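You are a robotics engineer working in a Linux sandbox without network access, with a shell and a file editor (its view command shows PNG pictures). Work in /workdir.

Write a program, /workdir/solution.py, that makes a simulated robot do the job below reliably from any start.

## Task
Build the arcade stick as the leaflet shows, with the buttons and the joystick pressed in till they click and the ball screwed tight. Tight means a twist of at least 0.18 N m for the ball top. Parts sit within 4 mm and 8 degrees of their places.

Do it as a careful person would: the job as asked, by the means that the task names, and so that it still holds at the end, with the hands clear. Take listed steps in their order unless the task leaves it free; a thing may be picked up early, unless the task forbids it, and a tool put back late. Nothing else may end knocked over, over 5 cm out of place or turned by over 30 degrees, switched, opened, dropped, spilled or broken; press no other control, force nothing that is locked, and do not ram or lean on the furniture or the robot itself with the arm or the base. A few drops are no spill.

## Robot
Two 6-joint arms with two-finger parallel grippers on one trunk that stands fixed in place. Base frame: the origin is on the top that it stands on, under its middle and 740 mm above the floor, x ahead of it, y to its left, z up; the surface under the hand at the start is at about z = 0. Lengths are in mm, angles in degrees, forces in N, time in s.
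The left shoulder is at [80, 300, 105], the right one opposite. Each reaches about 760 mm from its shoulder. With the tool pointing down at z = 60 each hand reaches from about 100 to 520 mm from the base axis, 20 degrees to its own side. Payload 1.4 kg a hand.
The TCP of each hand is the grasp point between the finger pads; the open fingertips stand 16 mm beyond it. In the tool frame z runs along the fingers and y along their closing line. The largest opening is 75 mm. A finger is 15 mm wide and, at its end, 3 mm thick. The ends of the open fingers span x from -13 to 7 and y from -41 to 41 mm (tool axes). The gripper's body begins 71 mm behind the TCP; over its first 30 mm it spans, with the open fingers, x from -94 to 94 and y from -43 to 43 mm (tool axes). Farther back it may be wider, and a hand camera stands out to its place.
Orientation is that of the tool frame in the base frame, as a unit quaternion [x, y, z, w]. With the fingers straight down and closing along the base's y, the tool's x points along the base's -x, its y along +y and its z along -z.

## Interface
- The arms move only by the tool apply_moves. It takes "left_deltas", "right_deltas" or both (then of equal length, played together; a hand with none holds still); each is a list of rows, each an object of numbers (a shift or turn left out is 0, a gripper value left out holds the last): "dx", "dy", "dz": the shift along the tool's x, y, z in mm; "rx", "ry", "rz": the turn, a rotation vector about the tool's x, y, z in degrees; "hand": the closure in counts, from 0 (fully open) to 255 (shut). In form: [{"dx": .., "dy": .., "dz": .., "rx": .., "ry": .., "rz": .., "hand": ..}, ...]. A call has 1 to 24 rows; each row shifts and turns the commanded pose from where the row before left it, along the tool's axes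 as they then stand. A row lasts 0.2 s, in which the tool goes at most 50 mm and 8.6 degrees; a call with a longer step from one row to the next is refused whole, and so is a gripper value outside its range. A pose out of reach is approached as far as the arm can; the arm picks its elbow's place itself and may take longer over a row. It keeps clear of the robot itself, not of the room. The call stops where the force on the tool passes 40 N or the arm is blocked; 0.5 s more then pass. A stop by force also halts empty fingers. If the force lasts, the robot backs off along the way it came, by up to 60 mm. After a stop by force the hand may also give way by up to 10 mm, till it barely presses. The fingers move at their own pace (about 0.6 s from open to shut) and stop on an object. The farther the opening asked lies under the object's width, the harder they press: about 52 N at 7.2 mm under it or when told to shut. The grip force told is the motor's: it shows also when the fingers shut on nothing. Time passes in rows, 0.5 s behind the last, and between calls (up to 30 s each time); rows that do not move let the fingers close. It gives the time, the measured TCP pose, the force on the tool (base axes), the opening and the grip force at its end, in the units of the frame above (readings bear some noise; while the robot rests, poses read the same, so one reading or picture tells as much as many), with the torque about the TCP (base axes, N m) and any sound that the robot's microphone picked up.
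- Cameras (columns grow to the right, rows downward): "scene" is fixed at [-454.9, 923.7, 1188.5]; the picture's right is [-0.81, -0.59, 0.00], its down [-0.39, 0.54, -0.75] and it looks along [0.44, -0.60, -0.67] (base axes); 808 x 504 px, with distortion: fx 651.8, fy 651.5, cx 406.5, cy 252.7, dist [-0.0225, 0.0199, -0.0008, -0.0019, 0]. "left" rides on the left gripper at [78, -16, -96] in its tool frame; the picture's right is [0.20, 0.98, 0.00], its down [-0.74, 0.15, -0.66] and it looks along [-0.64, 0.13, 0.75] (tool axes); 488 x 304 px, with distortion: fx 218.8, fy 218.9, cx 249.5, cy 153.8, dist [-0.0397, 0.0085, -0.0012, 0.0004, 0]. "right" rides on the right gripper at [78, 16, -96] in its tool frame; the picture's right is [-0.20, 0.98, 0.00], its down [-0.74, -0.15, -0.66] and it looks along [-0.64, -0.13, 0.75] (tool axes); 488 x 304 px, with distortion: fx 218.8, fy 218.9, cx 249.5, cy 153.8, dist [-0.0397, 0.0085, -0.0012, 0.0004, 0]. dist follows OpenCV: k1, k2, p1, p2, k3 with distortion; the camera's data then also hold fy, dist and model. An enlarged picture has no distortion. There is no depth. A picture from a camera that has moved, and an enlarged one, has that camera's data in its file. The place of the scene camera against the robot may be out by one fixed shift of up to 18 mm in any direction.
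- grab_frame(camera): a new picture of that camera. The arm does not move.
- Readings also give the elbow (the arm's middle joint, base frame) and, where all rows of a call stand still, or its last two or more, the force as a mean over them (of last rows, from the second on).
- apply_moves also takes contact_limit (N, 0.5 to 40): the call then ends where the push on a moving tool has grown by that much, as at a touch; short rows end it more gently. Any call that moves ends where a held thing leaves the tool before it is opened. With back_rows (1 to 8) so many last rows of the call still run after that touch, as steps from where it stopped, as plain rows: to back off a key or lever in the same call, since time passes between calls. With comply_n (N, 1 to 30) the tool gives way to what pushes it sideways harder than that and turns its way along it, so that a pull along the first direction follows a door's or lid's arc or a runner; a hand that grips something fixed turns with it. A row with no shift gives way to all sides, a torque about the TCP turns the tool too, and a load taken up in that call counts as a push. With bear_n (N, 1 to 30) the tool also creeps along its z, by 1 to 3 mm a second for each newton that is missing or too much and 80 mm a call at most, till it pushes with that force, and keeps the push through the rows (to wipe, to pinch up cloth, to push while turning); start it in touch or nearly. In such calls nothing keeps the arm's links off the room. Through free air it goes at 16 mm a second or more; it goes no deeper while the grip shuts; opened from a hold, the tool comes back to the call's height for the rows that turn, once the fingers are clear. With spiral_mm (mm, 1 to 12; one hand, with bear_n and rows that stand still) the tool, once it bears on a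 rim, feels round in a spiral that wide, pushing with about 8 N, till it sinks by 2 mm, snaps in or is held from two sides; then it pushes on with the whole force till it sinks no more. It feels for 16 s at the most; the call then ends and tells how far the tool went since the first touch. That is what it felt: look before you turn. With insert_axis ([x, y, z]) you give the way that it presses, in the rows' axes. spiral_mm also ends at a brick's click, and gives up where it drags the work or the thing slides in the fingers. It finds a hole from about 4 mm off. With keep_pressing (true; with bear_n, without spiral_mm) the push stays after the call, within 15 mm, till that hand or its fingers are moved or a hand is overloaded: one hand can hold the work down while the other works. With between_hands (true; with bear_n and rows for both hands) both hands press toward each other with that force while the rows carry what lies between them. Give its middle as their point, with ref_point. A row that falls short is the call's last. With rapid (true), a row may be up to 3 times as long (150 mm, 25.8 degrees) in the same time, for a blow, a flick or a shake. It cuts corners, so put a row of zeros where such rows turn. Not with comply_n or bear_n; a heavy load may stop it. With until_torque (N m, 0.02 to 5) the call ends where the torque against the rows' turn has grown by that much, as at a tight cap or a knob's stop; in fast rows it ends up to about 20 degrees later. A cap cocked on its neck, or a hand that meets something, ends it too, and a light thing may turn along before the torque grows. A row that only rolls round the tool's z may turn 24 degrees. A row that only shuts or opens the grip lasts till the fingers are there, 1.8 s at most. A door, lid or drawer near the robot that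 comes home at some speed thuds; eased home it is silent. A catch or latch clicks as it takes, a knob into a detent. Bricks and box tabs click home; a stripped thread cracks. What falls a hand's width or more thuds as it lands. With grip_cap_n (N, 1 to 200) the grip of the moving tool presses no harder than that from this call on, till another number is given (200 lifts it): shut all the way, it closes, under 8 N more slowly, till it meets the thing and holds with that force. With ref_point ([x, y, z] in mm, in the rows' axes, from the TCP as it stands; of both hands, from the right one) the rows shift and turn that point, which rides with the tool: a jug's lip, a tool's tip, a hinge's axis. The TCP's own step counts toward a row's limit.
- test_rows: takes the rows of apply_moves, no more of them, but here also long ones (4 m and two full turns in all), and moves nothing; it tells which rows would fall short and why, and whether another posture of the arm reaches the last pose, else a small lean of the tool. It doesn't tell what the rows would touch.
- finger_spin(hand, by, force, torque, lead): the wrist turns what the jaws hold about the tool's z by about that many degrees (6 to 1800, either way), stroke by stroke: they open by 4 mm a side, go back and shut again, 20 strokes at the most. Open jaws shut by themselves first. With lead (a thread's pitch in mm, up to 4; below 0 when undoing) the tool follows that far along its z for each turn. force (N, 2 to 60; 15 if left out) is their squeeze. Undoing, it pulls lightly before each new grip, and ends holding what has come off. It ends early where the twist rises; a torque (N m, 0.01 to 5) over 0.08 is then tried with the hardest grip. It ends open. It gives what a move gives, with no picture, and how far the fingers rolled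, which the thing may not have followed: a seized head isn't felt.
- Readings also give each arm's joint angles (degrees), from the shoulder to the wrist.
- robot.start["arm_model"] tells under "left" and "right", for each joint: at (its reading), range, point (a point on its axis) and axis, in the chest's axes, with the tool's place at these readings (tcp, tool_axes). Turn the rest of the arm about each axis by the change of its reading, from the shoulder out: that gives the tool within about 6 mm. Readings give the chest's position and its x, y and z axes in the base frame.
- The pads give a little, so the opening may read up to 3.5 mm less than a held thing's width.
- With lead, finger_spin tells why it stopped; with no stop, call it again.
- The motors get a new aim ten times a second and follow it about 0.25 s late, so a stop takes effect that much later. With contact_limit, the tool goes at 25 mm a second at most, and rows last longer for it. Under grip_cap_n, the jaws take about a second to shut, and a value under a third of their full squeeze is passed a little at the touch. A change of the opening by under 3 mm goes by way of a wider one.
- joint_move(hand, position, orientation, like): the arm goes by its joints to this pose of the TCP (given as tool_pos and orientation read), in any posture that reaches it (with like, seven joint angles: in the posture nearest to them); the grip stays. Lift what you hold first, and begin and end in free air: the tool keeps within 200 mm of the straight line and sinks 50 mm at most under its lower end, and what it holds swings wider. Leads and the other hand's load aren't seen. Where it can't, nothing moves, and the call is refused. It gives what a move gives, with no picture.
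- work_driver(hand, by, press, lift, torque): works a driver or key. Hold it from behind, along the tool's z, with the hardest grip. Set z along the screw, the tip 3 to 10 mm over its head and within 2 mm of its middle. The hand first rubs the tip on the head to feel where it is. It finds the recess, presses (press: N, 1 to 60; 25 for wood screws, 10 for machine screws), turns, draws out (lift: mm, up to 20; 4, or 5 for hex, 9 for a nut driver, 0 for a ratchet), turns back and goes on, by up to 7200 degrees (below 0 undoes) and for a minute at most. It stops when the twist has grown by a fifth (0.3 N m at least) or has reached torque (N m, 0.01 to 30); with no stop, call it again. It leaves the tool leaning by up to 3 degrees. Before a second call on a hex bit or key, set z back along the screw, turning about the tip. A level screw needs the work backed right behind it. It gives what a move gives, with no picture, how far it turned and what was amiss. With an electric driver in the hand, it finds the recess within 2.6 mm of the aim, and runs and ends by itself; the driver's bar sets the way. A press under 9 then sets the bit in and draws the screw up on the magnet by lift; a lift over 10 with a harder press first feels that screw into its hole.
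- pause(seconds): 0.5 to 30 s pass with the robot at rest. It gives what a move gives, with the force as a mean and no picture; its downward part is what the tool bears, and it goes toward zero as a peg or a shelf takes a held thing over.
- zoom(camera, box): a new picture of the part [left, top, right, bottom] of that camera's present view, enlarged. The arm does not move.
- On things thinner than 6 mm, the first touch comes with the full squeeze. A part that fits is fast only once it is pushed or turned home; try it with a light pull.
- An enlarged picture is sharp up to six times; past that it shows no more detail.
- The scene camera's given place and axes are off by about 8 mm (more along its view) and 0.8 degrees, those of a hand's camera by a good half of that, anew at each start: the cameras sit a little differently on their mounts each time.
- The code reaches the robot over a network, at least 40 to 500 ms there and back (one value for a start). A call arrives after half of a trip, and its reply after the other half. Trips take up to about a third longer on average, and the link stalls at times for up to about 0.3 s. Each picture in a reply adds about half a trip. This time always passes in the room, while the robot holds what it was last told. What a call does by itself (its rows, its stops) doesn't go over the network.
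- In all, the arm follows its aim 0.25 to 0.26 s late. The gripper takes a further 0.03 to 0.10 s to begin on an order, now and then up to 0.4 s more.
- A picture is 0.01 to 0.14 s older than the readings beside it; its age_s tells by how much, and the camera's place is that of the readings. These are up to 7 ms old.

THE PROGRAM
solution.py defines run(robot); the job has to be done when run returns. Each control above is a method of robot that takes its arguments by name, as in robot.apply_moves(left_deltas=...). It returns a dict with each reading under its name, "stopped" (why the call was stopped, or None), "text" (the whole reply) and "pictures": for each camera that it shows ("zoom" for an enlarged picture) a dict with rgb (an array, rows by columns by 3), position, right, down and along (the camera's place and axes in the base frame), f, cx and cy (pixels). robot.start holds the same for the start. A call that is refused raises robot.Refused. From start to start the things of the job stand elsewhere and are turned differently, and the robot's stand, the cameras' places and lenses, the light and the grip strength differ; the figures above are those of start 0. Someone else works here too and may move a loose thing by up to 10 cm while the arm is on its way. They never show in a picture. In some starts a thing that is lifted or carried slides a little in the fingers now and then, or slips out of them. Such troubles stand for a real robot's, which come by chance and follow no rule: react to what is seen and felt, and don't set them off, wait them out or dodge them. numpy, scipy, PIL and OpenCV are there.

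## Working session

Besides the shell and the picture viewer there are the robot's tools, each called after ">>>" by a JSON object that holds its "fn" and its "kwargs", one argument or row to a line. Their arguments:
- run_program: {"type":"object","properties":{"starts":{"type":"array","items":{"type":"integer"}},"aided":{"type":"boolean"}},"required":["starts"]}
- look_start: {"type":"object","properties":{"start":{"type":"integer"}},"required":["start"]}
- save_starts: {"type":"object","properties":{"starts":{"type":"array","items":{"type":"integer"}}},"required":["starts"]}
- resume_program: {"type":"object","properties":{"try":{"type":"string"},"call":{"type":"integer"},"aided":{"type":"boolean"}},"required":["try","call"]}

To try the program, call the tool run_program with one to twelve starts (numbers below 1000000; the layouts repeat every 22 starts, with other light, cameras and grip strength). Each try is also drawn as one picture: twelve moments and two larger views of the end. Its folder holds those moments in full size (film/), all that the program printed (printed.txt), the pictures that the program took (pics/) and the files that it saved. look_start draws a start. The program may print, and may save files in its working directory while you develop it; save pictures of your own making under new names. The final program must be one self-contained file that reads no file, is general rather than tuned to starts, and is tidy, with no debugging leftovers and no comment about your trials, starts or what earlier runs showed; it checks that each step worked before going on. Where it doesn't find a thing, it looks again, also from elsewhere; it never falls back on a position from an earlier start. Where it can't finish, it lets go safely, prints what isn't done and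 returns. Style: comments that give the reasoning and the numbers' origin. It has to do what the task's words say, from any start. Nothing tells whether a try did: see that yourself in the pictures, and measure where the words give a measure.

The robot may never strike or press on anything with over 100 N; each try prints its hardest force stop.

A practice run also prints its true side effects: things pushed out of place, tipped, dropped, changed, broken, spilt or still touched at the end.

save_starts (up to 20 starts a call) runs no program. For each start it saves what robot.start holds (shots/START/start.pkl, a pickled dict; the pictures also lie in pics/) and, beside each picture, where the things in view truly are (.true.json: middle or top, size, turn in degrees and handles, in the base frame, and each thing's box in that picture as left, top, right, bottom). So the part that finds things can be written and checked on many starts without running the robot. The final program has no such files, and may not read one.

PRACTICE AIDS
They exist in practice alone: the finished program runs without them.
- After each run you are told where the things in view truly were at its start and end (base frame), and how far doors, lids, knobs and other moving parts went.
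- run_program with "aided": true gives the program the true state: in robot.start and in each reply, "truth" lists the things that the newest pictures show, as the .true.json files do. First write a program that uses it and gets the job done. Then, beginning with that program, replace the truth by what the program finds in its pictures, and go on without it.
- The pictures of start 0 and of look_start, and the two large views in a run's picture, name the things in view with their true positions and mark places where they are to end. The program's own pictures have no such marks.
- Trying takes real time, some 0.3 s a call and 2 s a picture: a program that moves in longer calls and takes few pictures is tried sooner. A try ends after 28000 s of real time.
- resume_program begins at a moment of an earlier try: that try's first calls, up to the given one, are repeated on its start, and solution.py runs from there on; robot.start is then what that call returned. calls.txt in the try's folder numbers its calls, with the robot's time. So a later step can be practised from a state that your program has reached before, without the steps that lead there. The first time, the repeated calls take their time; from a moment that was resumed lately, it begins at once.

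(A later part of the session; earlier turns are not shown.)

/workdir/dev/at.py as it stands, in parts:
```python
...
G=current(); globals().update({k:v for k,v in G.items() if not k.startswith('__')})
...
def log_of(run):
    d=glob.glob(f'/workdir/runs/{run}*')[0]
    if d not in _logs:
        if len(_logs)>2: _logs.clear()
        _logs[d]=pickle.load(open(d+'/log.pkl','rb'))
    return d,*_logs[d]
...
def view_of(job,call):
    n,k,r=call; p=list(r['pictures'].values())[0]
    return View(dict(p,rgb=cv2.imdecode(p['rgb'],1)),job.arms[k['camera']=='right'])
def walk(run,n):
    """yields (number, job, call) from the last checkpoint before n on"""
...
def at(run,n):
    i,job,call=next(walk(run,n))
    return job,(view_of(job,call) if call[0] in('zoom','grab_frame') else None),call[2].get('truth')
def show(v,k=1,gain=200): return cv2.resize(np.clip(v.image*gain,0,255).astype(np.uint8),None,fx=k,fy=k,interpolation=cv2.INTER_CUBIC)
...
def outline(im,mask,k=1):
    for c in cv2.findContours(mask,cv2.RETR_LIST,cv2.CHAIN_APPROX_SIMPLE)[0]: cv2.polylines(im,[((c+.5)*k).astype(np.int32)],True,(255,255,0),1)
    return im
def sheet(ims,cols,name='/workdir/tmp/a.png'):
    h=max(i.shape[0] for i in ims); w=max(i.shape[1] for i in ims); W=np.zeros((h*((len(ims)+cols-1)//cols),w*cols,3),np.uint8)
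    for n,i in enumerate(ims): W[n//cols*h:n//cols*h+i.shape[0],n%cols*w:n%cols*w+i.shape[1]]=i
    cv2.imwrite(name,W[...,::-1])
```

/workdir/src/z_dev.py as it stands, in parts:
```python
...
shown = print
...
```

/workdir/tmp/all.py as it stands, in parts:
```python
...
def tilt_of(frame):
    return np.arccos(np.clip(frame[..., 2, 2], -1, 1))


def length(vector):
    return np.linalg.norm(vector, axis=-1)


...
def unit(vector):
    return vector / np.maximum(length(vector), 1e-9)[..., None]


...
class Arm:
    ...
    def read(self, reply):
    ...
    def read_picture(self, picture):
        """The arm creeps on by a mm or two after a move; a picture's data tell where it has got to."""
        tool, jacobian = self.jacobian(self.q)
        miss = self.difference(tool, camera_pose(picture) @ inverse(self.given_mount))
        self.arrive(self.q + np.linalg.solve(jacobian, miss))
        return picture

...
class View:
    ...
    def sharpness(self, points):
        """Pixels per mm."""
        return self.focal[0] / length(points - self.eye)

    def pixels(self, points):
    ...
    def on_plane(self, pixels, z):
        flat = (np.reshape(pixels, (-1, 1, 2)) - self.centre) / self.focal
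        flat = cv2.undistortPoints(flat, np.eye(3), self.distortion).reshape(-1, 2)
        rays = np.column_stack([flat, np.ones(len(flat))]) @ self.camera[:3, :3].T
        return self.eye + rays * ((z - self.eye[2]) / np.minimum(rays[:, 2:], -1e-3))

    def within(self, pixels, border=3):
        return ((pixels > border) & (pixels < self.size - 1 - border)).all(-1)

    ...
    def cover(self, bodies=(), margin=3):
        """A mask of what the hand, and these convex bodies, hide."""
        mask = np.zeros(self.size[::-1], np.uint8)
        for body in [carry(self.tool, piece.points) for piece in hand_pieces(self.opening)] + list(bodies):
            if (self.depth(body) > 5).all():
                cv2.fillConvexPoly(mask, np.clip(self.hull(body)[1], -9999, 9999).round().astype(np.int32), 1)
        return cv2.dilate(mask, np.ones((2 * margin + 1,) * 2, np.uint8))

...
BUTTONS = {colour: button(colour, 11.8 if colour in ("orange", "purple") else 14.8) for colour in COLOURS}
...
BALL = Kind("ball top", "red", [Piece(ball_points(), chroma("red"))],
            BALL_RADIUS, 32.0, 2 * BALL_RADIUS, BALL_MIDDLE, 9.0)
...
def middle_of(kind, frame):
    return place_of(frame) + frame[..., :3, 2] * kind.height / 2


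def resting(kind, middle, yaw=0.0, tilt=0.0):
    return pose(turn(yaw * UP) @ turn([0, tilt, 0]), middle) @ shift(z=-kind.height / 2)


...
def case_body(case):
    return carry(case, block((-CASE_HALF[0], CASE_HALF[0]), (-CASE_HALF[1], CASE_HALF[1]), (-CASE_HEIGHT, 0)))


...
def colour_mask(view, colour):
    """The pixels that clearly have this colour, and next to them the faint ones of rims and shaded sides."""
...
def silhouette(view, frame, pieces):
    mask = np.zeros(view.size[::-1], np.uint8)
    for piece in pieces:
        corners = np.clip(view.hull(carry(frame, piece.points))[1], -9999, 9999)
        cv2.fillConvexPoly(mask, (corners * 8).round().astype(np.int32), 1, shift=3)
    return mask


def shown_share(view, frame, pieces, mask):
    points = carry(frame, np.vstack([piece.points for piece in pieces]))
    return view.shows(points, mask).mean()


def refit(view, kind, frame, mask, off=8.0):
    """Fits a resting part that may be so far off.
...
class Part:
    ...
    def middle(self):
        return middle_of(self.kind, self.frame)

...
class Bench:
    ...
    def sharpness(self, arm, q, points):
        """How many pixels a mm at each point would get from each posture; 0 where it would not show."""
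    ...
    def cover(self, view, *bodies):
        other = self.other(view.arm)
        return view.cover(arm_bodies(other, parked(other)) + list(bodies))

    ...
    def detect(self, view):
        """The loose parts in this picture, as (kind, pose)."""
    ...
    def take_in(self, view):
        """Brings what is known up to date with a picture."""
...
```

>>> {"fn": "run_program", "kwargs": {
  "starts": [67,75,72],
  "aided": true
}}

```text
start 67: the program ran to its end; ended at 1274 s after 534 calls; force stops 0; side effects: none; picture: runs/025_start67/film.png
truly, at the start (base frame, mm): arcade stick case middle [325.0, -27.0, 26.0], turned -89.0 degrees; dust washer middle [271.0, 185.0, 15.0], turned -100.0 degrees; shaft sleeve middle [202.0, -115.0, 16.0], turned -12.0 degrees; joystick unit middle [464.0, 199.0, 37.0], turned -131.0 degrees; ball top middle [113.0, 170.0, 16.0], turned 3.0 degrees; red arcade button middle [477.0, -5.0, 15.0], turned -49.0 degrees; yellow arcade button middle [264.0, -240.0, 15.0], turned 35.0 degrees; green arcade button middle [323.0, -270.0, 15.0], turned 97.0 degrees; blue arcade button middle [471.0, -268.0, 15.0], turned 3.0 degrees; green arcade button middle [206.0, -342.0, 15.0], turned -6.0 degrees; blue arcade button middle [413.0, -243.0, 15.0], turned 156.0 degrees; red arcade button middle [479.0, -126.0, 15.0], turned 96.0 degrees; yellow arcade button middle [426.0, -356.0, 15.0], turned -169.0 degrees; small orange button middle [145.0, -28.0, 15.0], turned 26.0 degrees; small purple button middle [488.0, 67.0, 15.0], turned -170.0 degrees; boot stick middle [367.0, 319.0, 29.0], turned -90.0 degrees
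truly, at the end (base frame, mm): arcade stick case middle [325.0, -27.0, 26.0], turned -89.0 degrees; dust washer middle [271.0, 185.0, 15.0], turned -100.0 degrees; shaft sleeve middle [202.0, -115.0, 16.0], turned -12.0 degrees; joystick unit middle [464.0, 199.0, 37.0], turned -131.0 degrees; ball top middle [113.0, 170.0, 16.0], turned 3.0 degrees; red arcade button middle [477.0, -5.0, 15.0], turned -49.0 degrees; yellow arcade button middle [334.0, -54.0, 45.0], turned 125.0 degrees; green arcade button middle [334.0, -96.0, 45.0], turned 111.0 degrees; blue arcade button middle [290.0, -54.0, 45.0], turned -27.0 degrees; green arcade button middle [277.0, -13.0, 45.0], turned -22.0 degrees; blue arcade button middle [323.0, -138.0, 45.0], turned -159.0 degrees; red arcade button middle [321.0, -12.0, 45.0], turned -70.0 degrees; yellow arcade button middle [426.0, -356.0, 15.0], turned -169.0 degrees; small orange button middle [386.0, -53.0, 45.0], turned -101.0 degrees; small purple button middle [386.0, -95.0, 45.0], turned -49.0 degrees; sound card middle [237.0, 366.0, 38.0], turned -90.0 degrees
The purple button: the left arm cannot reach [383. -96.  87.].
The purple button: as it is held, it cannot be brought to its seat.
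The purple button: the fingers closed to 0.0 mm.
The red button: it was not found.
The red button: it is not in its seat.
The red button: the left arm has no free way to [ 15.  77. 184.].
The red button: it was not found.
The red button: it is not in its seat.
The red button: it was not found.
The red button: it is not in its seat.
The red button: no grip brings the red button to its seat.
Giving up: the red button could not be fitted.
Not done: red button, yellow button, joystick, dust washer, shaft sleeve, ball top
cpu 330

start 75: the program ran to its end; ended at 1241 s after 624 calls; force stops 1, the hardest at 40 N; side effects: stick rest tipped; picture: runs/025_start75/film.png
truly, at the start (base frame, mm): arcade stick case middle [281.0, -290.0, 26.0], turned -1.0 degrees; dust washer middle [341.0, -48.0, 15.0], turned -77.0 degrees; shaft sleeve middle [243.0, -41.0, 16.0], turned 132.0 degrees; joystick unit middle [464.0, -139.0, 37.0], turned 144.0 degrees; ball top middle [254.0, -129.0, 16.0], turned 116.0 degrees; red arcade button middle [112.0, -510.0, 15.0], turned -175.0 degrees; yellow arcade button middle [177.0, -491.0, 15.0], turned -4.0 degrees; green arcade button middle [464.0, -380.0, 15.0], turned 111.0 degrees; blue arcade button middle [380.0, -425.0, 15.0], turned 47.0 degrees; green arcade button middle [577.0, -493.0, 15.0], turned 52.0 degrees; blue arcade button middle [303.0, -470.0, 15.0], turned -66.0 degrees; red arcade button middle [374.0, -496.0, 15.0], turned -28.0 degrees; yellow arcade button middle [270.0, -569.0, 15.0], turned 140.0 degrees; small orange button middle [403.0, -34.0, 15.0], turned -56.0 degrees; small purple button middle [247.0, 22.0, 15.0], turned 33.0 degrees; memory module middle [367.0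, 195.0, 28.0], turned -90.0 degrees
truly, at the end (base frame, mm): arcade stick case middle [281.0, -290.0, 26.0], turned -1.0 degrees; dust washer middle [168.0, -303.0, 55.0], turned -64.0 degrees; shaft sleeve middle [243.0, -41.0, 16.0], turned 132.0 degrees; joystick unit middle [193.0, -299.0, 61.0], turned -1.0 degrees; ball top middle [254.0, -129.0, 16.0], turned 116.0 degrees; red arcade button middle [349.0, -327.0, 45.0], turned -160.0 degrees; yellow arcade button middle [308.0, -283.0, 45.0], turned 27.0 degrees; green arcade button middle [350.0, -283.0, 45.0], turned 155.0 degrees; blue arcade button middle [307.0, -327.0, 45.0], turned 166.0 degrees; green arcade button middle [265.0, -338.0, 45.0], turned 66.0 degrees; blue arcade button middle [392.0, -296.0, 45.0], turned -35.0 degrees; red arcade button middle [266.0, -294.0, 45.0], turned 15.0 degrees; yellow arcade button middle [391.0, -340.0, 45.0], turned 94.0 degrees; small orange button middle [309.0, -231.0, 45.0], turned -12.0 degrees; small purple button middle [351.0, -231.0, 45.0], turned -13.0 degrees; mainboard test rig middle [330.0, 370.0, 26.0], turned -90.0 degrees
The green button: the right arm was stopped: stopped (right hand): the force on the tool passed its limit at 4
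The dust washer: it is not in its seat.
The dust washer: it was not found.
The dust washer: it is not in its seat.
The dust washer: it was not found.
The dust washer: it is not in its seat.
The dust washer: it was not found.
The dust washer: it is not in its seat.
The dust washer: it was not found.
Giving up: the dust washer could not be fitted.
Not done: dust washer, shaft sleeve, ball top
cpu 308

start 72: the program ran to its end; ended at 945 s after 554 calls; force stops 0; side effects: none; picture: runs/025_start72/film.png
truly, at the start (base frame, mm): arcade stick case middle [311.0, -255.0, 26.0], turned -96.0 degrees; dust washer middle [275.0, -17.0, 15.0], turned -96.0 degrees; shaft sleeve middle [121.0, -227.0, 16.0], turned 91.0 degrees; joystick unit middle [137.0, -86.0, 37.0], turned 2.0 degrees; ball top middle [501.0, 61.0, 16.0], turned -107.0 degrees; red arcade button middle [481.0, -287.0, 15.0], turned -45.0 degrees; yellow arcade button middle [171.0, -440.0, 15.0], turned 53.0 degrees; green arcade button middle [356.0, -532.0, 15.0], turned -110.0 degrees; blue arcade button middle [162.0, -300.0, 15.0], turned 89.0 degrees; green arcade button middle [316.0, -601.0, 15.0], turned 111.0 degrees; blue arcade button middle [456.0, -467.0, 15.0], turned -136.0 degrees; red arcade button middle [456.0, -395.0, 15.0], turned -112.0 degrees; yellow arcade button middle [151.0, -570.0, 15.0], turned 162.0 degrees; small orange button middle [455.0, -175.0, 15.0], turned -58.0 degrees; small purple button middle [360.0, 56.0, 15.0], turned -61.0 degrees; memory module middle [367.0, 195.0, 28.0], turned -90.0 degrees
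truly, at the end (base frame, mm): arcade stick case middle [311.0, -255.0, 26.0], turned -96.0 degrees; dust washer middle [310.0, -166.0, 63.0], turned 14.0 degrees; shaft sleeve middle [121.0, -227.0, 16.0], turned 91.0 degrees; joystick unit middle [310.0, -166.0, 61.0], turned -6.0 degrees; ball top middle [501.0, 61.0, 16.0], turned -107.0 degrees; red arcade button middle [268.0, -320.0, 45.0], turned 42.0 degrees; green arcade button middle [312.0, -324.0, 45.0], turned -144.0 degrees; green arcade button middle [265.0, -235.0, 45.0], turned 61.0 degrees; blue arcade button middle [296.0, -365.0, 45.0], turned -35.0 degrees; yellow arcade button middle [252.0, -360.0, 45.0], turned 111.0 degrees; small orange button middle [368.0, -288.0, 45.0], turned -3.0 degrees; small purple button middle [364.0, -330.0, 45.0], turned -5.0 degrees; mainboard test rig middle [330.0, 370.0, 26.0], turned -90.0 degrees; washer rest middle [291.0, -144.0, 61.0], turned -157.0 degrees; sound card middle [237.0, 166.0, 38.0], turned -90.0 degrees; network card middle [277.0, 166.0, 38.0], turned -90.0 degrees
The joystick: it has not clicked.
The dust washer: the right arm cannot reach [ 316. -162.  113.].
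The dust washer: the right arm is held back.
The dust washer: it is not in its seat.
The dust washer: the hand does not get to it.
The dust washer: the fingers closed to 0.0 mm.
The dust washer: it is not in its seat.
The dust washer: it was not found.
The shaft sleeve: the hand does not get to it.
The shaft sleeve: the right arm has no free way to [ 141. -228.  100.].
The shaft sleeve: the right arm has no free way to [ 230. -296.  175.].
The shaft sleeve: the right arm has no free way to [ 230. -296.  175.].
The shaft sleeve: the right arm has no free way to [ 230. -296.  175.].
The shaft sleeve: the right arm has no free way to [ 230. -296.  175.].
The shaft sleeve: the right arm has no free way to [ 230. -296.  175.].
The shaft sleeve: the right arm has no free way to [ 230. -296.  175.].
Giving up: the shaft sleeve could not be fitted.
The hands could not be taken away: the right arm has no free way to [ 186. -185.  174.].
Not done: shaft sleeve, ball top
cpu 162
```

```bash
cd /workdir; grep -n "purple" runs/025_start67/notes.txt | head; awk '/--- purple/{f=1} f{print} /--- red/{if(f)exit}' runs/025_start67/notes.txt | cut -c1-170 | head -60; echo; grep -n -E "dev:|gone" runs/025_start67/notes.txt | cut -c1-200 | head -40
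```

```text
19: 160.0 [73] --- purple button left 8.8 True [486.5  64.3  15. ] pitch 18 tilt 0
27:The purple button: the left arm cannot reach [383. -96.  87.].
29:The purple button: as it is held, it cannot be brought to its seat.
34: 199.8 [89] --- purple button right 3.1 True [160.9 -39.4  15. ] pitch 0 tilt 0
37:The purple button: the fingers closed to 0.0 mm.
39: 220.5 [98] --- purple button right 3.3 True [158.8 -39.3  15. ] pitch 0 tilt 0
40:dev: gone purple button [158.8 -39.3  15. ] 0.0
42: 225.2 [101] --- purple button right 3.2 True [152.  -93.1  15. ] pitch 0 tilt 0
 160.0 [73] --- purple button left 8.8 True [486.5  64.3  15. ] pitch 18 tilt 0
dev: short 6.6 [1.3 1.4 1.6] [-0.3  1.3 -1.1 -0.4  0.1 -0.6]
dev: short 9.0 [ 2.5 -0.4  2. ] [-0.2  0.9  0.4 -0.5 -0.1 -0.2]
 168.4 [77] seen [ 0.4  1.  -2.4] [ 1.7 -0.1 -2.4] 2.2 0.97
 174.8 [79] gripped [ 0.7 -0.3  0.1 -0.  -0.2 -0.3] 26.0 F [ 0.  -0.3  3.4]
dev: short 8.8 [ 3.3 -4.9  1.5] [-0.2 -1.2  0.4 -0.4  0.2 -0.2]
 178.7 [81] held 1.00 n 25 [ 0.7  0.1  0.6 -0.7 -1.2  0.1]
 178.7 [81] case [ 1.1  0.1 -0.1  0.3  0.1  0.1] F [ 3.3 -4.9  1.5]
The purple button: the left arm cannot reach [383. -96.  87.].
 178.7 [81] SETBACK
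The purple button: as it is held, it cannot be brought to its seat.
 183.4 [82] SETBACK
 191.3 [85] held 0.93 n 25 [ 0.2 -0.3 -0.2  0.4 -0.   0. ]
 191.3 [86] held 0.89 n 31 [-0.  -0.   0.1  0.1  0.1 -0. ]
 196.6 [88] put down [160.9 -39.2  -2.3] 1
 199.8 [89] --- purple button right 3.1 True [160.9 -39.4  15. ] pitch 0 tilt 0
 209.1 [93] seen [-1.8  1.5 -3.5] [ 0.3  1.5 -3.5] 2.1 0.83
 217.7 [97] gripped [-1.8 -0.7  0.7 -0.7  0.1 -0. ] 0.0 F [-0.4 -2.1 -0.2]
The purple button: the fingers closed to 0.0 mm.
 217.7 [97] SETBACK
 220.5 [98] --- purple button right 3.3 True [158.8 -39.3  15. ] pitch 0 tilt 0
dev: gone purple button [158.8 -39.3  15. ] 0.0
 225.2 [101] not as known
 225.2 [101] --- purple button right 3.2 True [152.  -93.1  15. ] pitch 0 tilt 0
 233.5 [105] seen [ 0.4  0.  -2.6] [-0.8  0.8 -2.6] 2.1 0.69
 242.0 [109] gripped [ 0.8 -1.8  0.  -1.   0.1  0.1] 26.0 F [-0.3 -0.8  0.9]
dev: short 8.0 [ 1.3  1.6 -0.1] [ 0.2  0.7 -0.7 -1.  -0.8 -0. ]
 250.3 [112] held 1.00 n 32 [-1.1  0.3  1.3  0.   0.3 -0. ]
 250.3 [112] case [-0.3  0.3  1.1  0.5  0.1  0. ] F [ 1.3  1.6 -0.1]
 252.7 [114] held 1.00 n 47 [-0.3  0.3  0.6  0.2 -0.2 -0. ]
 252.7 [114] case [ 0.4  0.3  0.6  0.4  0.5 -0.2] F [0.2 0.2 0.4]
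 252.7 [114] seen [ 2.4  0.3 31.5 -0.1  0.6  0.2] F [0.2 0.2 0.4]
 264.6 [124] trimmed [-1.  -0.4 26.5 -0.1  0.7  0.1] F [ 0.4  0.5 -0.1]
 266.9 [126] sunk [ 0.9  0.8 11.2  0.9 -1.4  0.1] F [-2.  -0.6  1.4]
 269.3 [128] case [-0.7  0.7  1.5  0.5  0.8 -0.1] F [ 0.6 -0.2 -1.6]
 269.3 [128] seated 1.00 n 62 [ 0.7 -0.4  0.5  0.7 -0.4 -0. ]
   [130] apply_moves: heard: snap
 274.2 [130] pressed [-0.9 -2.1 -0.1  0.   0.   0. ] 8 F [-2.6 -0.5  7.7]
 277.1 [132] --- red button right 3.7 True [ 477.7 -127.6   15. ] pitch 0 tilt 0

1:dev: short 6.2 [-0.5  3.2 -1.4] [ 0.5 -0.  -0.8 -0.1  0.4  0.3]
3:dev: leaflet [524.  -46.9   0.8] 0.37
20:dev: short 6.6 [1.3 1.4 1.6] [-0.3  1.3 -1.1 -0.4  0.1 -0.6]
21:dev: short 9.0 [ 2.5 -0.4  2. ] [-0.2  0.9  0.4 -0.5 -0.1 -0.2]
24:dev: short 8.8 [ 3.3 -4.9  1.5] [-0.2 -1.2  0.4 -0.4  0.2 -0.2]
40:dev: gone purple button [158.8 -39.3  15. ] 0.0
45:dev: short 8.0 [ 1.3  1.6 -0.1] [ 0.2  0.7 -0.7 -1.  -0.8 -0. ]
59:dev: short 9.9 [2.  0.3 0.2] [ 0.1 -1.  -0.3 -0.1  0.1 -0.1]
129:dev: case moved [-5.  -1.5  0.   0.   0.  -0.2] 0.8326848249027238 110
133:dev: case moved [5.2 1.7 0.  0.  0.  0.2] 0.9223040857334226 381
188:dev: short 8.5 [-0.7 -0.9  0.5] [ 0.1 -0.4 -1.3  0.4  1.2  0.4]
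229:dev: short 6.0 [-3.3  0.3 -1.2] [ 0.4 -0.2 -0.6  0.1 -0.3  0.4]
261:dev: gone dust washer [ 296.  -185.4    1. ] 0.21428571428571427
283:dev: short 7.1 [-0.4 -0.2 -0.5] [ 0.  -0.7 -0.8 -0.5  0.2  0.3]
```

```bash
cd /workdir; cat dev/lg.py; python3 dev/lg.py 025_start67 79 110 purple | cut -c1-220
```

```text
"""lg.py run from to [truth-word]: one line a call"""
import pickle,sys,glob,numpy as np
np.set_printoptions(precision=1,suppress=True,linewidth=200)
d=glob.glob(f'/workdir/runs/{sys.argv[1]}*')[0]; start,calls=pickle.load(open(d+'/log.pkl','rb'))
side=None
for i,(n,k,r) in enumerate(calls,1):
    side=k.get('hand') or k.get('camera') or ('left' if 'left_deltas' in k else 'right' if 'right_deltas' in k else side)
    if not int(sys.argv[2])<=i<=int(sys.argv[3]): continue
    if isinstance(r,str): print(i,n,'REFUSED',r[:80]); continue
    if side+'_tool_pos' in r: print(i,n[:5],side[0],r['time_s'],len(k.get(side+'_deltas',[])) or '',np.array(r[side+'_tool_pos']),np.delete(r[side+'_joint angles'],2),'F',np.array(r[side+'_force']),'o',r[side+'_opening'],r.get('heard') or '',(r['stopped'] or '')[:60])
    else: print(i,n)
    if len(sys.argv)>4:
        for t in r.get('truth',[]):
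            if sys.argv[4] in t['name']: print('      ',t['name'],t['centre'],t['yaw'],t['tilt'])
79 apply l 174.8 6 [489.1  68.3  27.4] [27.9 44.9 64.  53.8 91.6 10.8] F [ 0.1 -0.5  3.7] o 26.0  
       small purple button [488.0, 66.0, 15.0] -170.0 0
80 apply l 178.7 15 [384.6 -94.4  97.8] [49.8 49.5 40.2 69.2 88.7  3.5] F [ 3.3 -4.9  1.5] o 26.0  
       small purple button [384.0, -96.0, 82.0] 160.0 3
81 grab_frame
       small purple button [384.0, -96.0, 82.0] 160.0 3
82 apply l 183.4 17 [387.7 -93.5 149. ] [49.5 49.2 29.5 75.8 88.7  3.4] F [-3.8  3.5 -2.5] o 26.0  
       small purple button [385.0, -97.0, 135.0] 160.0 8
83 apply l 187.4 16 [389.2 -93.6 198.7] [49.4 40.9 35.  70.3 88.6  3.5] F [-3.8  3.4 -3. ] o 26.0  
       small purple button [387.0, -99.0, 185.0] 161.0 16
84 apply l 191.3 12 [162.5 -38.3 101.2] [71.9 12.5 95.5 55.8 86.2 -4.2] F [ 0.2 -0.9  0.5] o 26.0  
       small purple button [163.0, -38.0, 85.0] 130.0 2
85 grab_frame
       small purple button [163.0, -39.0, 85.0] 130.0 2
86 zoom
       small purple button [163.0, -39.0, 85.0] 130.0 2
87 apply l 194.5 8 [162.2 -39.1  42.1] [ 72.1  14.6 106.6  42.   86.6  -3.6] F [0.3 0.3 0.9] o 26.0  
       small purple button [163.0, -39.0, 26.0] 131.0 2
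88 apply l 196.6 6 [162.1 -39.   31.4] [ 72.   15.1 108.5  39.4  86.2  -4.3] F [-0.8 -0.6  1.1] o 26.0  
       small purple button [162.0, -39.0, 16.0] 130.0 1
89 apply l 199.8 10 [164.5 -37.4  68.5] [ 71.6  13.2 102.2  48.1  86.3  -4.4] F [-0.9 -0.6 -1.1] o 36.1  
       small purple button [162.0, -38.0, 15.0] 130.0 0
90 apply l 204.8 20 [224.5 355.3 175.7] [-20.1 -26.3 112.5  76.4  88.5   0.1] F [ 1.5 -0.2  2.5] o 36.1  
       small purple button [162.0, -38.0, 15.0] 130.0 0
91 apply r 209.1 17 [159.8 -35.6  99.9] [ 72.   10.7  98.4  70.   89.6 -18.5] F [-0.7  0.4  0.7] o 41.9  
       small purple button [162.0, -38.0, 15.0] 130.0 0
92 grab_frame
       small purple button [162.0, -38.0, 15.0] 130.0 0
93 zoom
       small purple button [162.0, -38.0, 15.0] 130.0 0
94 apply r 213.0 9 [161.4 -30.8  28.6] [ 72.2  15.  109.7  54.   90.1 -17.8] F [ 0.2 -0.5  0.9] o 41.9  
       small purple button [157.0, -94.0, 15.0] 130.0 0
95 joint r 214.1  [155.6 -29.6  28.9] [ 73.2  15.1 109.6  54.3  90.1 -17.1] F [-0.3 -1.4 -0.6] o 41.9  
       small purple button [157.0, -94.0, 15.0] 130.0 0
96 pause r 215.3  [155.3 -29.7  29. ] [ 73.2  15.1 109.6  54.3  90.  -16.9] F [ 0.7 -1.8  0.3] o 41.9  
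       small purple button [157.0, -94.0, 15.0] 130.0 0
97 apply r 217.7 6 [155.3 -29.6  29. ] [ 73.2  15.1 109.6  54.4  90.  -16.8] F [-0.7 -2.2  0.1] o 0.0  
       small purple button [157.0, -94.0, 15.0] 130.0 0
98 apply r 220.5 9 [155.9 -35.5  59.9] [ 72.8  13.  105.   62.1  90.1 -17.1] F [-0.1 -0.8 -1.8] o 9.9  
       small purple button [157.0, -94.0, 15.0] 130.0 0
99 apply r 225.2 18 [160.1 -36.4 100.8] [ 61.3   5.6 104.2  69.3  89.9  61.5] F [-0.6 -0.6  0.4] o 40.9  
       small purple button [157.0, -94.0, 15.0] 130.0 0
100 grab_frame
       small purple button [157.0, -94.0, 15.0] 130.0 0
101 zoom
       small purple button [157.0, -94.0, 15.0] 130.0 0
102 apply r 232.4 24 [152.8 -90.  102.8] [ 76.7  -8.  117.   69.7  90.1 -71.7] F [0.  0.4 1.6] o 40.9  
       small purple button [157.0, -94.0, 15.0] 130.0 0
103 apply r 233.5 1 [153.2 -87.9 101.5] [ 76.7  -7.9 117.2  69.1  90.1 -71.9] F [0.2 0.2 1.6] o 40.9  
       small purple button [157.0, -94.0, 15.0] 130.0 0
104 grab_frame
       small purple button [157.0, -94.0, 15.0] 130.0 0
105 zoom
       small purple button [157.0, -94.0, 15.0] 130.0 0
106 apply r 237.6 9 [152.1 -84.3  31.2] [ 77.2  -3.3 129.6  52.3  90.1 -72.8] F [ 1.2 -0.2  0.7] o 40.9  
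       small purple button [157.0, -94.0, 15.0] 130.0 0
107 joint r 238.5  [152.3 -86.2  29.6] [ 77.1  -2.8 129.6  52.5  90.  -72.9] F [-0.8  0.2  0.5] o 40.9  
       small purple button [157.0, -94.0, 15.0] 130.0 0
108 pause r 239.8  [152.4 -86.7  29.5] [ 77.   -2.8 129.6  52.6  90.  -72.9] F [-0.9 -0.6  0.2] o 40.9  
       small purple button [157.0, -94.0, 15.0] 130.0 0
109 apply r 242.0 6 [152.4 -86.8  29.6] [ 77.   -2.8 129.6  52.6  90.  -72.9] F [-0.1 -0.4  1.5] o 26.0  
       small purple button [157.0, -94.0, 15.0] 130.0 0
110 apply r 247.6 24 [303.  -81.3 132.3] [38.8 20.5 78.6 80.3 90.1 24.7] F [-2.5 -1.5 -0.7] o 26.0  
       small purple button [304.0, -86.0, 120.0] -5.0 2
```

```bash
cd /workdir; awk '/--- red/{n++} n>=1{print}' runs/025_start67/notes.txt | grep -E -- "---|search|dev: (gone|case)|^The" | cut -c1-150 | head -70; sed -n 1,12p runs/025_start67/notes.txt | cut -c1-200
```

```text
 277.1 [132] --- red button right 3.7 True [ 477.7 -127.6   15. ] pitch 0 tilt 0
 322.3 [160] --- yellow button right 3.0 True [ 260.5 -240.4   15. ] pitch 0 tilt 0
 357.1 [179] --- green button right 2.9 True [ 317.8 -271.6   15. ] pitch 0 tilt 0
 395.4 [204] --- blue button right 3.0 True [ 410.3 -245.2   15. ] pitch 0 tilt 0
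 426.7 [223] --- green button right 3.1 True [ 199.5 -342.3   15. ] pitch 0 tilt 0
 464.2 [246] --- blue button right 3.2 True [ 466.8 -271.    15. ] pitch 0 tilt 0
dev: case moved [-5.  -1.5  0.   0.   0.  -0.2] 0.8326848249027238 110
dev: case moved [5.2 1.7 0.  0.  0.  0.2] 0.9223040857334226 381
 504.1 [271] --- red button right 5.6 True [473.6  -5.8  15. ] pitch 10 tilt 0
 509.4 [274] search right 10.35 6
 516.7 [276] search right 8.04 6
 522.0 [279] search right 3.7 6
 529.8 [281] search right 3.07 6
 534.6 [283] search right 2.59 6
 542.0 [285] search right 2.27 6
 547.1 [287] search left 2.14 6
 556.3 [290] search left 2.53 6
 560.8 [292] search left 22.02 6
 566.7 [294] search left 15.21 6
 572.4 [296] search left 12.77 6
 579.3 [298] search left 9.56 6
 584.2 [300] search left 6.93 6
 590.4 [302] search left 5.68 6
 596.1 [304] search left 5.35 6
 602.5 [306] search right 4.42 6
 613.2 [309] search right 5.1 6
 618.5 [311] search right 3.25 6
 624.0 [313] search right 2.56 6
 633.5 [316] search right 1.95 6
 637.9 [318] search right 1.89 6
 644.7 [320] search right 1.56 6
The red button: it was not found.
The red button: it is not in its seat.
 662.4 [327] search right 8.92 6
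 666.9 [329] search right 4.28 6
 672.0 [331] search right 3.2 6
 677.8 [333] search right 2.24 6
 684.2 [335] search right 2.11 6
 690.6 [337] search right 1.45 6
 695.6 [339] search right 1.26 6
 702.0 [341] search left 1.06 6
 712.3 [344] search left 1.48 6
 717.7 [346] search left 0.94 6
 727.2 [349] search left 0.84 6
 734.2 [351] search left 0.69 6
 739.9 [353] search right 0.6 6
 751.0 [356] search right 0.78 6
 755.5 [358] search right 20.65 6
 760.9 [360] search right 17.58 6
 767.1 [362] search right 14.43 6
 772.2 [364] search right 11.07 6
 777.6 [366] search right 7.06 6
 783.4 [368] search right 7.15 6
 788.4 [370] search right 6.07 6
 794.6 [372] search right 5.34 6
 799.7 [374] search right 3.54 6
 804.8 [376] search left 3.33 6
 814.6 [379] search left 4.28 6
 820.0 [381] search left 3.13 6
 824.8 [383] search left 2.31 6
 831.5 [385] search left 1.68 6
The red button: the left arm has no free way to [ 15.  77. 184.].
 837.3 [386] search left 1.48 6
 843.7 [388] search left 1.2 6
 849.9 [390] search right 1.04 6
 858.4 [393] search right 1.31 6
 864.2 [395] search right 0.99 6
 869.7 [397] search right 0.74 6
 875.0 [399] search right 0.59 6
 881.9 [401] search right 0.5 6
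dev: short 6.2 [-0.5  3.2 -1.4] [ 0.5 -0.  -0.8 -0.1  0.4  0.3]
  97.4 [37] misfits [0.5 0.6 1.  0.8 0.3 0.4 0.3 0.4 0.2 0.3 0.6 0.4 0.5] 13 [np.float64(0.8394495412844036), np.float64(0.8577586206896551)]
dev: leaflet [524.  -46.9   0.8] 0.37
  97.4 [37] search right 9.42 13
 111.1 [45] --- orange button right 3.2 True [142.1 -26.2  15. ] pitch 0 tilt 0
 121.0 [51] seen [-0.4 -1.4 -3.2] [ 0.6  1.1 -3.2] 2.1 0.99
 131.9 [55] gripped [ 0.5  0.4 -0.4 -0.7  0.5 -0.3] 26.0 F [-0.1 -1.4  0.9]
 137.5 [57] held 1.00 n 32 [-1.   0.7  1.6  0.3  0.4  0. ]
 137.5 [57] case [ 0.2  0.4  0.3  0.  -0.2 -0. ] F [2.  2.5 1.2]
 140.1 [59] held 1.00 n 47 [-0.1  0.4  0.6  0.7  0.1 -0. ]
 140.1 [59] case [-0.2  0.5  0.9  0.  -0.3  0.1] F [3.7 1.5 0.5]
 140.1 [59] seen [ 1.2 -0.5 26.5 -0.9  0.1 -0.2] F [3.7 1.5 0.5]
```

```bash
cd /workdir; grep -n -A6 "504.1 \[271\]" runs/025_start67/notes.txt | cut -c1-170; cat > tmp/x.py <<'EOF'
exec(open('dev/at.py').read())
G['print']=shown
ims=[]
for i,job,call in walk('025_start67',272):
    if i>276: break
    if call[0] in('zoom','grab_frame'):
        job.arm.read_picture(list(call[2]['pictures'].values())[0]); v=view_of(job,call); b=job.bench
        shown(i,[(p.kind.name,p.middle.round(),round(p.sharpness,2)) for p in b.loose if p.kind.colour=='red'])
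        shown('  det',[(k.name,middle_of(k,f).round(),round(tilt_of(f)*57)) for k,f in b.detect(v)])
        b.take_in(v)
        ims.append(outline(show(v,1.5 if 0 else 1),colour_mask(v,'red')&(1-b.cover(v))))
sheet(ims,2)
EOF
python3 tmp/x.py
```

```text
144: 504.1 [271] --- red button right 5.6 True [473.6  -5.8  15. ] pitch 10 tilt 0
145- 509.4 [274] not as known
146- 509.4 [274] search right 10.35 6
147- 516.7 [276] search right 8.04 6
148- 522.0 [279] search right 3.7 6
149- 529.8 [281] search right 3.07 6
150- 534.6 [283] search right 2.59 6
273 [('ball top', array([113., 171.,  16.]), np.float64(0.53)), ('red button', array([474.,  -6.,  15.]), np.float64(2.08)), ('shaft sleeve', array([ 198., -115.,   16.]), np.float64(2.27))]
  det [('ball top', array([476.,  -9.,  16.]), 0)]
274 [('ball top', array([113., 171.,  16.]), np.float64(0.53)), ('shaft sleeve', array([ 198., -115.,   16.]), np.float64(2.27)), ('ball top', array([476.,  -9.,  16.]), np.float64(1.09))]
  det [('ball top', array([476.,  -9.,  16.]), 0)]
276 [('ball top', array([113., 171.,  16.]), np.float64(0.53)), ('shaft sleeve', array([ 198., -115.,   16.]), np.float64(2.27)), ('ball top', array([476.,  -9.,  16.]), np.float64(2.12))]
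  det [('shaft sleeve', array([ 198., -114.,   16.]), 0)]
```

View /workdir/tmp/a.png

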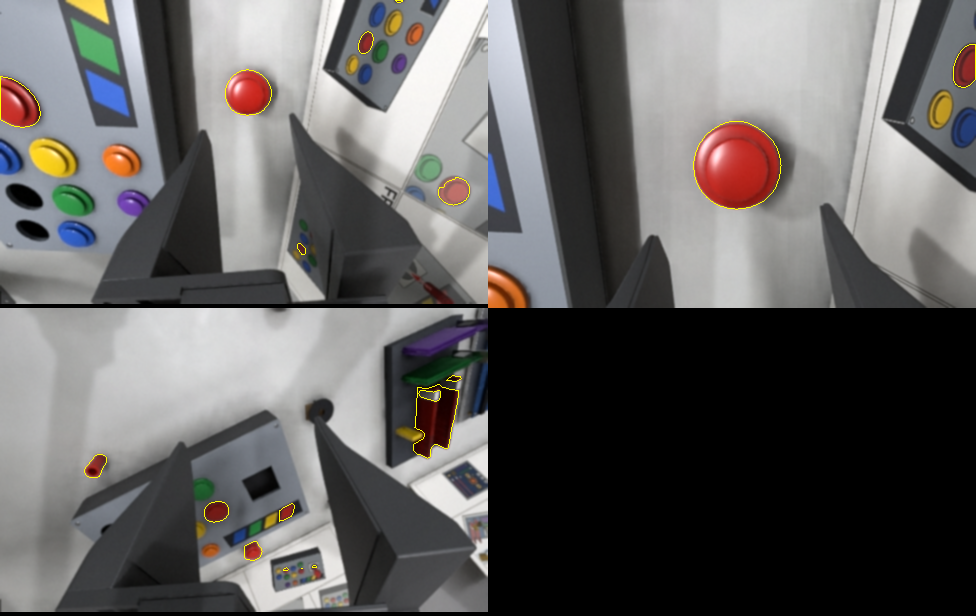

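```bash
cd /workdir; cat > tmp/x.py <<'EOF'
exec(open('dev/at.py').read())
rows=[]
for run in ('025_start67','025_start75','025_start72'):
    d,start,calls=log_of(run); done=set()
    cks=[2]+[int(c.split('ck_')[1][:4])+1 for c in sorted(glob.glob(d+'/ck_*.bin'))]
    for a,e in zip(cks,cks[1:]+[len(calls)]):
      for i,job,call in walk(run,a):
        if i>=e or i>a+120: break
        if call[0] not in('zoom','grab_frame'): continue
        job.arm.read_picture(list(call[2]['pictures'].values())[0]); v=view_of(job,call); b=job.bench
        mask=b.cover(v,case_body(b.case)); cm=colour_mask(v,'red')&(1-mask)
        n,lab,st,cen=cv2.connectedComponentsWithStats(cm)
        for t in call[2]['truth']:
            if t['name'] not in('red arcade button','ball top') or t['centre'][2]>18: continue
            c=np.array(t['centre']); px=v.pixels(c)
            if n<2 or not v.within(px): continue
            l=1+length(cen[1:]-px).argmin()
            if length(cen[l]-px)>10*v.sharpness(c): continue
            blob=cv2.morphologyEx((lab==l).astype(np.uint8),cv2.MORPH_CLOSE,np.ones((5,5),np.uint8)); sc=[]
            for kind in(BUTTONS['red'],BALL):
                f=refit(v,kind,resting(kind,v.on_plane(cen[l],kind.height/2)[0]),mask); sh=silhouette(v,f.pose,kind.pieces)&(1-mask)
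                share=np.count_nonzero(sh&blob)/max(1,np.count_nonzero(sh|blob)); good=share>.78 and f.support>.6 and shown_share(v,f.pose,kind.pieces,mask)>.7
                sc.append(good*(2.4*share+.6*f.support))
            if max(sc)>0: rows.append((t['name']=='ball top',np.degrees(np.arccos(unit(v.eye-c)[2])),v.sharpness(c),*sc))
R_=np.array(rows); pickle.dump(R_,open('tmp/rb.pkl','wb'))
for ball in(0,1):
    r=R_[R_[:,0]==ball]; m=(r[:,3]-r[:,4])*(1-2*ball)
    for lo,hi in((0,.6),(.6,.9),(.9,9)):
        k=(r[:,2]>=lo)&(r[:,2]<hi); o=np.argsort(r[k,1])
        shown('ball' if ball else 'button',lo,' '.join('%d:%.2f'%(a,min(b,.99)) for a,b in zip(r[k,1][o],m[k][o]))[:900])
EOF
time python3 tmp/x.py
```

```text
button 0 33:0.99 36:0.99 41:0.25 46:0.99 46:0.99 51:0.49 52:0.51 54:0.44 56:0.45 56:-2.52 58:0.15 58:-2.50 59:0.33 63:0.23 64:0.32
button 0.6 16:-0.14 17:-0.02 32:0.27 42:0.99 43:0.47 43:0.99 43:0.39 44:0.99 45:0.99 47:0.99 47:0.99 47:0.44 47:0.99 48:0.25 49:0.19 49:0.99 51:0.41 52:0.35 53:0.45 54:-2.51 54:0.49 54:0.45 56:0.46 56:0.32 56:0.22
button 0.9 12:-0.04 12:-0.01 21:0.99 21:0.21 22:0.99 22:0.16 23:0.99 23:0.22 37:0.99 37:0.99 38:0.99 39:0.99 39:0.99 39:0.99 41:0.99 42:0.99 45:0.99 46:0.99 47:0.99 48:0.99 50:0.99 52:0.99 53:0.99 55:0.99 56:0.99 56:0.99 58:0.99
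ball 0 40:0.99 42:0.99 47:0.99 49:0.99 50:0.99 52:0.29 57:0.99 59:0.99 62:0.99 66:0.99 67:0.99
ball 0.6 21:0.31 23:0.99 53:0.99 54:0.99 54:0.99 58:0.31 62:-2.32
ball 0.9 47:0.99
real	0m6.573s
user	0m6.523s
sys	0m0.501s
```

```bash
cd /workdir; awk '/--- joystick/{f=1} f{print}' runs/025_start75/notes.txt | grep -v search | cut -c1-150 | head -50; echo ======; awk '/--- joystick/{f=1} f{print}' runs/025_start72/notes.txt | grep -v search | cut -c1-150 | head -64
```

```text
 490.8 [321] --- joystick right 1.0 True [ 449.5 -138.4   36.5] pitch 0 tilt 0
   [322] apply_moves: stops so far: 1, the hardest at 40 N
 495.7 [324] seen [ 0.5 -0.2 -1.8] [ 0.   0.9 -1.8] 2.3 0.82
   [325] apply_moves: stops so far: 1, the hardest at 40 N
   [326] joint_move: stops so far: 1, the hardest at 40 N
   [327] pause: stops so far: 1, the hardest at 40 N
   [328] apply_moves: stops so far: 1, the hardest at 40 N
 502.7 [328] gripped [ 0.7  0.3  0.9  0.3 -0.1 -0.2] 7.8 F [1.4 0.8 0.2]
   [329] apply_moves: stops so far: 1, the hardest at 40 N
   [330] apply_moves: stops so far: 1, the hardest at 40 N
 509.5 [331] held 0.85 n 69 [-0.8  0.3  2.1 -0.5 -0.2 -0.5]
 509.5 [331] case [-0.4 -0.1  0.6  0.3 -0.2 -0. ] F [ 1.6 -0.2  0.7]
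   [332] apply_moves: stops so far: 1, the hardest at 40 N
 511.5 [333] held 0.83 n 102 [ 0.5 -0.5 -1.  -0.4  0.2  0.2]
 511.5 [333] case [-1.1  0.2  0.1  0.2 -0.2 -0. ] F [1.2 0.3 0.3]
 511.5 [333] seen [ 1.6 -0.3 30.  -0.9 -0.4  0.3] F [1.2 0.3 0.3]
   [334] joint_move: stops so far: 1, the hardest at 40 N
   [335] pause: stops so far: 1, the hardest at 40 N
   [336] joint_move: stops so far: 1, the hardest at 40 N
   [337] pause: stops so far: 1, the hardest at 40 N
 515.5 [337] trimmed [-0.1  1.  30.3 -0.6 -0.1  0.2] F [ 0.8 -0.6 -0.6]
   [338] joint_move: stops so far: 1, the hardest at 40 N
   [339] pause: stops so far: 1, the hardest at 40 N
 517.5 [339] sunk [ 0.1 -2.9 13.6 -8.1  1.3  0. ] F [-0.3  0.7 -1.4]
   [340] apply_moves: stops so far: 1, the hardest at 40 N
 520.2 [340] lowered [ 0.3  0.4  3.1  0.6 -0.2  0.2] F [ 1.4  0.6 -0.1]
   [341] apply_moves: stops so far: 1, the hardest at 40 N
 522.7 [342] case [-1.3  0.7 -0.4  0.3  0.1  0.2] F [-2.   0.1 -1.7]
 522.7 [342] seated 0.74 n 117 [ 0.9 -1.1 -0.5 -0.4 -0.4 -0.3]
   [343] apply_moves: stops so far: 1, the hardest at 40 N
   [344] apply_moves: stops so far: 1, the hardest at 40 N
   [345] apply_moves: stops so far: 1, the hardest at 40 N
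 528.9 [345] pressed [ 0.7 -1.   1.   0.   0.   0. ] 8 F [-0.7  0.2  5.1]
   [346] apply_moves: heard: snap | stops so far: 1, the hardest at 40 N
 530.3 [346] pressed [ 0.6 -1.3 -0.1  0.   0.   0. ] 11 F [-1.3  1.   9.3]
   [347] joint_move: stops so far: 1, the hardest at 40 N
   [348] apply_moves: stops so far: 1, the hardest at 40 N
 533.9 [348] --- dust washer right 2.2 True [ 426.2 -315.9    1. ] pitch 0 tilt 0
   [349] apply_moves: stops so far: 1, the hardest at 40 N
dev: short 9.4 [ 1.1 -0.4  0.7] [-0.3  1.3  0.1 -0.5  0.3 -0.2]
dev: gone dust washer [ 426.2 -315.9    1. ] 0.13333333333333333
 537.3 [351] not as known
 537.3 [351] --- dust washer right 2.8 True [326.4 -48.1  15. ] pitch 0 tilt 0
   [352] apply_moves: stops so far: 1, the hardest at 40 N
 541.5 [354] seen [-0.  -1.1 -0.8] [ 0.3  0.2 -0.8] 2.3 0.93
   [355] apply_moves: stops so far: 1, the hardest at 40 N
   [356] joint_move: stops so far: 1, the hardest at 40 N
   [357] pause: stops so far: 1, the hardest at 40 N
   [358] joint_move: stops so far: 1, the hardest at 40 N
   [359] pause: stops so far: 1, the hardest at 40 N
======
 443.7 [290] --- joystick right 0.5 True [136.6 -85.3  36.5] pitch 0 tilt 0
 447.4 [293] seen [0.2 1.  0.3] [ 0.  -0.   0.3] 2.3 0.71
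 452.0 [295] gripped [ 0.1 -0.1  1.3  0.3 -0.1  0. ] 8.1 F [0.9 0.2 3.4]
 455.2 [297] held 0.85 n 75 [ 0.9 -0.5  0.2 -0.9  0.6  0. ]
 455.2 [297] case [ 0.4 -0.4 -0.9  0.2 -0.5 -0.2] F [ 1.2  1.3 -1. ]
 457.2 [299] held 0.82 n 96 [ 0.9 -1.1  2.4 -1.4 -3.  -0.4]
 457.2 [299] case [ 1.  -0.1 -2.2  1.  -0.7  0.2] F [ 2.8  1.7 -0.9]
 457.2 [299] seen [ 2.1 -0.9 35.4 -2.2 -3.1 -0.6] F [ 2.8  1.7 -0.9]
 461.0 [303] trimmed [ 0.5  0.6 30.7 -2.2 -2.   0.3] F [-0.7 -0.4 -0.5]
 462.9 [305] sunk [-0.  -1.8 13.6 -4.3  0.4  0.3] F [-0.2 -0.1 -0.5]
 465.1 [306] lowered [ 1.3 -0.3  4.7 -0.2 -0.6 -0.2] F [2.2 1.3 1.5]
 467.7 [308] case [-0.6 -0.2 -0.8  0.2 -0.3 -0. ] F [-0.4 -1.3 -2. ]
 467.7 [308] seated 0.67 n 105 [ 1.3  1.1 -0.3  0.4 -1.  -1. ]
 474.0 [311] pressed [ 1.3 -0.4  1.9  0.   0.   0. ] 8 F [-0.7  0.6  7.4]
 475.4 [312] pressed [ 1.4 -0.5  1.6  0.   0.   0. ] 11 F [-1.1  1.  10.7]
 476.7 [313] pressed [ 1.6 -0.6  1.2  0.   0.   0. ] 14 F [-2.3  1.2 13.8]
 478.1 [314] pressed [ 1.6 -0.6  1.   0.   0.   0. ] 18 F [-1.3  1.1 18.2]
The joystick: it has not clicked.
 481.7 [316] SETBACK
 484.1 [318] case [-0.9  0.1 -1.   0.4 -0.1  0.2] F [-2.7 -0.2 -1.5]
 484.1 [318] seated 0.66 n 119 [ 1.5 -0.8  2.4 -0.8 -1.9 -1.9]
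 491.6 [321] pressed [ 2.3 -0.5  2.   0.   0.   0. ] 8 F [-2.  -0.7  7.7]
 493.0 [322] pressed [ 2.2 -0.5  1.8  0.   0.   0. ] 11 F [-1.4  0.4 10.4]
 494.4 [323] pressed [ 2.5 -0.6  1.5  0.   0.   0. ] 14 F [-2.4  0.2 14.8]
   [324] apply_moves: heard: snap
 495.7 [324] pressed [ 2.2 -0.3  0.1  0.   0.   0. ] 18 F [-3.1  1.5 17.6]
 499.3 [326] --- dust washer right 2.9 True [273.4 -13.3  15. ] pitch 0 tilt 0
 503.9 [329] seen [-0.6 -0.7 -1.1] [ 0.3 -0.3 -1.1] 2.3 0.98
 509.3 [331] gripped [ 0.9 -0.3  0.4  0.1 -0.1 -0. ] 37.7 F [ 0.  -0.8  2.6]
 512.8 [333] held 0.95 n 42 [ 0.7  0.3  0.7  0.4 -0.2  0. ]
 512.8 [333] case [-1.1 -0.4 -0.9  0.5 -0.3  0.1] F [2.1 1.4 0.8]
dev: short 6.7 [2.1 1.  5. ] [-0.2  0.8  0.6 -0.6 -0.1 -0.2]
 514.7 [335] held 0.95 n 55 [ 0.1 -0.  -0.   0.3 -0.1  0. ]
 514.7 [335] case [-0.2  0.2 -0.8  0.4 -0.2 -0.1] F [2.1 1.  5. ]
 514.7 [335] seen [-0.5  2.2 55.9 -0.3 -1.   0.2] F [2.1 1.  5. ]
 524.3 [345] trimmed [ 0.4  0.7 55.   1.1  2.7  0.2] F [-1.2 -0.6 11.2]
 526.2 [347] sunk [-1.   1.7 52.1  3.3  6.9  0.2] F [ 1.8  2.1 26.2]
 528.4 [349] held 0.69 n 43 [ -0.5  -0.3  -0.2   6.2 -14.3   0.1]
 528.4 [349] case [ 0.8 -0.6 -0.6  0.3 -0.4 -0.1] F [0.8 1.8 8.3]
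 528.4 [349] seen [ -2.7   3.6  53.9  -7.4 -12.2   0.3] F [0.8 1.8 8.3]
 538.0 [359] trimmed [-4.3  3.  53.1 -4.6 -9.3  0.3] F [-2.6  0.7 11.3]
 539.9 [361] sunk [-7.2  4.7 49.7 -2.4 -5.3  0.2] F [ 3.6  2.9 28.7]
The dust washer: the right arm cannot reach [ 316. -162.  113.].
 539.9 [361] SETBACK
dev: short 13.1 [2.7 1.7 0.7] [ 0.5 -1.5 -1.3  1.3 -0.1 -0. ]
dev: short 11.1 [ 2.2 -0.2  2.9] [ 0.3 -0.4 -1.8  0.5 -0.5  0.6]
 546.7 [364] held 0.94 n 44 [-0.4  0.8  2.4 -1.5 -0.6  0.1]
 546.7 [364] case [ 0.5  0.  -0.2  0.3 -0.2 -0. ] F [ 2.2 -0.2  2.9]
dev: short 8.9 [ 1.3 -4.  12.7] [ 1.   0.1  0.5 -2.6  1.4  0.5]
 548.4 [366] held 0.97 n 61 [0.1 0.1 0.5 0.3 0.9 0.2]
 548.4 [366] case [ 0.9  0.9 -0.7 -0.1 -0.6  0.3] F [ 1.3 -4.  12.7]
 548.4 [366] seen [-2.5 -5.5 57.2 -0.4  3.7 -0.9] F [ 1.3 -4.  12.7]
 557.9 [376] trimmed [-5.4  1.3 57.2  1.7 10.5 -2.8] F [ 1.2 -6.1 16.9]
 559.9 [378] sunk [-18.8   3.4  20.8  -4.1  21.1  -3.6] F [ 0.7 -0.4  6.4]
 565.1 [379] lowered [-22.7   2.7  18.4   1.7   5.6   0.7] F [1.6 0.1 9.3]
dev: short 17.3 [-0.4 -0.6 -1.7] [-0.4 -1.2 -2.   1.8 -1.8 -0.1]
The dust washer: the right arm is held back.
 567.9 [380] SETBACK
dev: short 14.0 [ 0.3  0.4 -1.2] [-0.8 -1.5 -1.4  1.6 -0.8 -0.1]
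 571.2 [383] case [-0.6  1.   1.7 -0.3 -0.2  0. ] F [ 0.3  0.4 -1.2]
 571.2 [383] seated 0.18 n 14 [-0.8  0.4  5.3 -0.2 -0.1  0. ]
The dust washer: it is not in its seat.
 571.2 [383] SETBACK
dev: short 14.1 [-0.7  0.7 -0.5] [-0.9 -1.5 -1.1  1.7 -1.4 -0.7]
```

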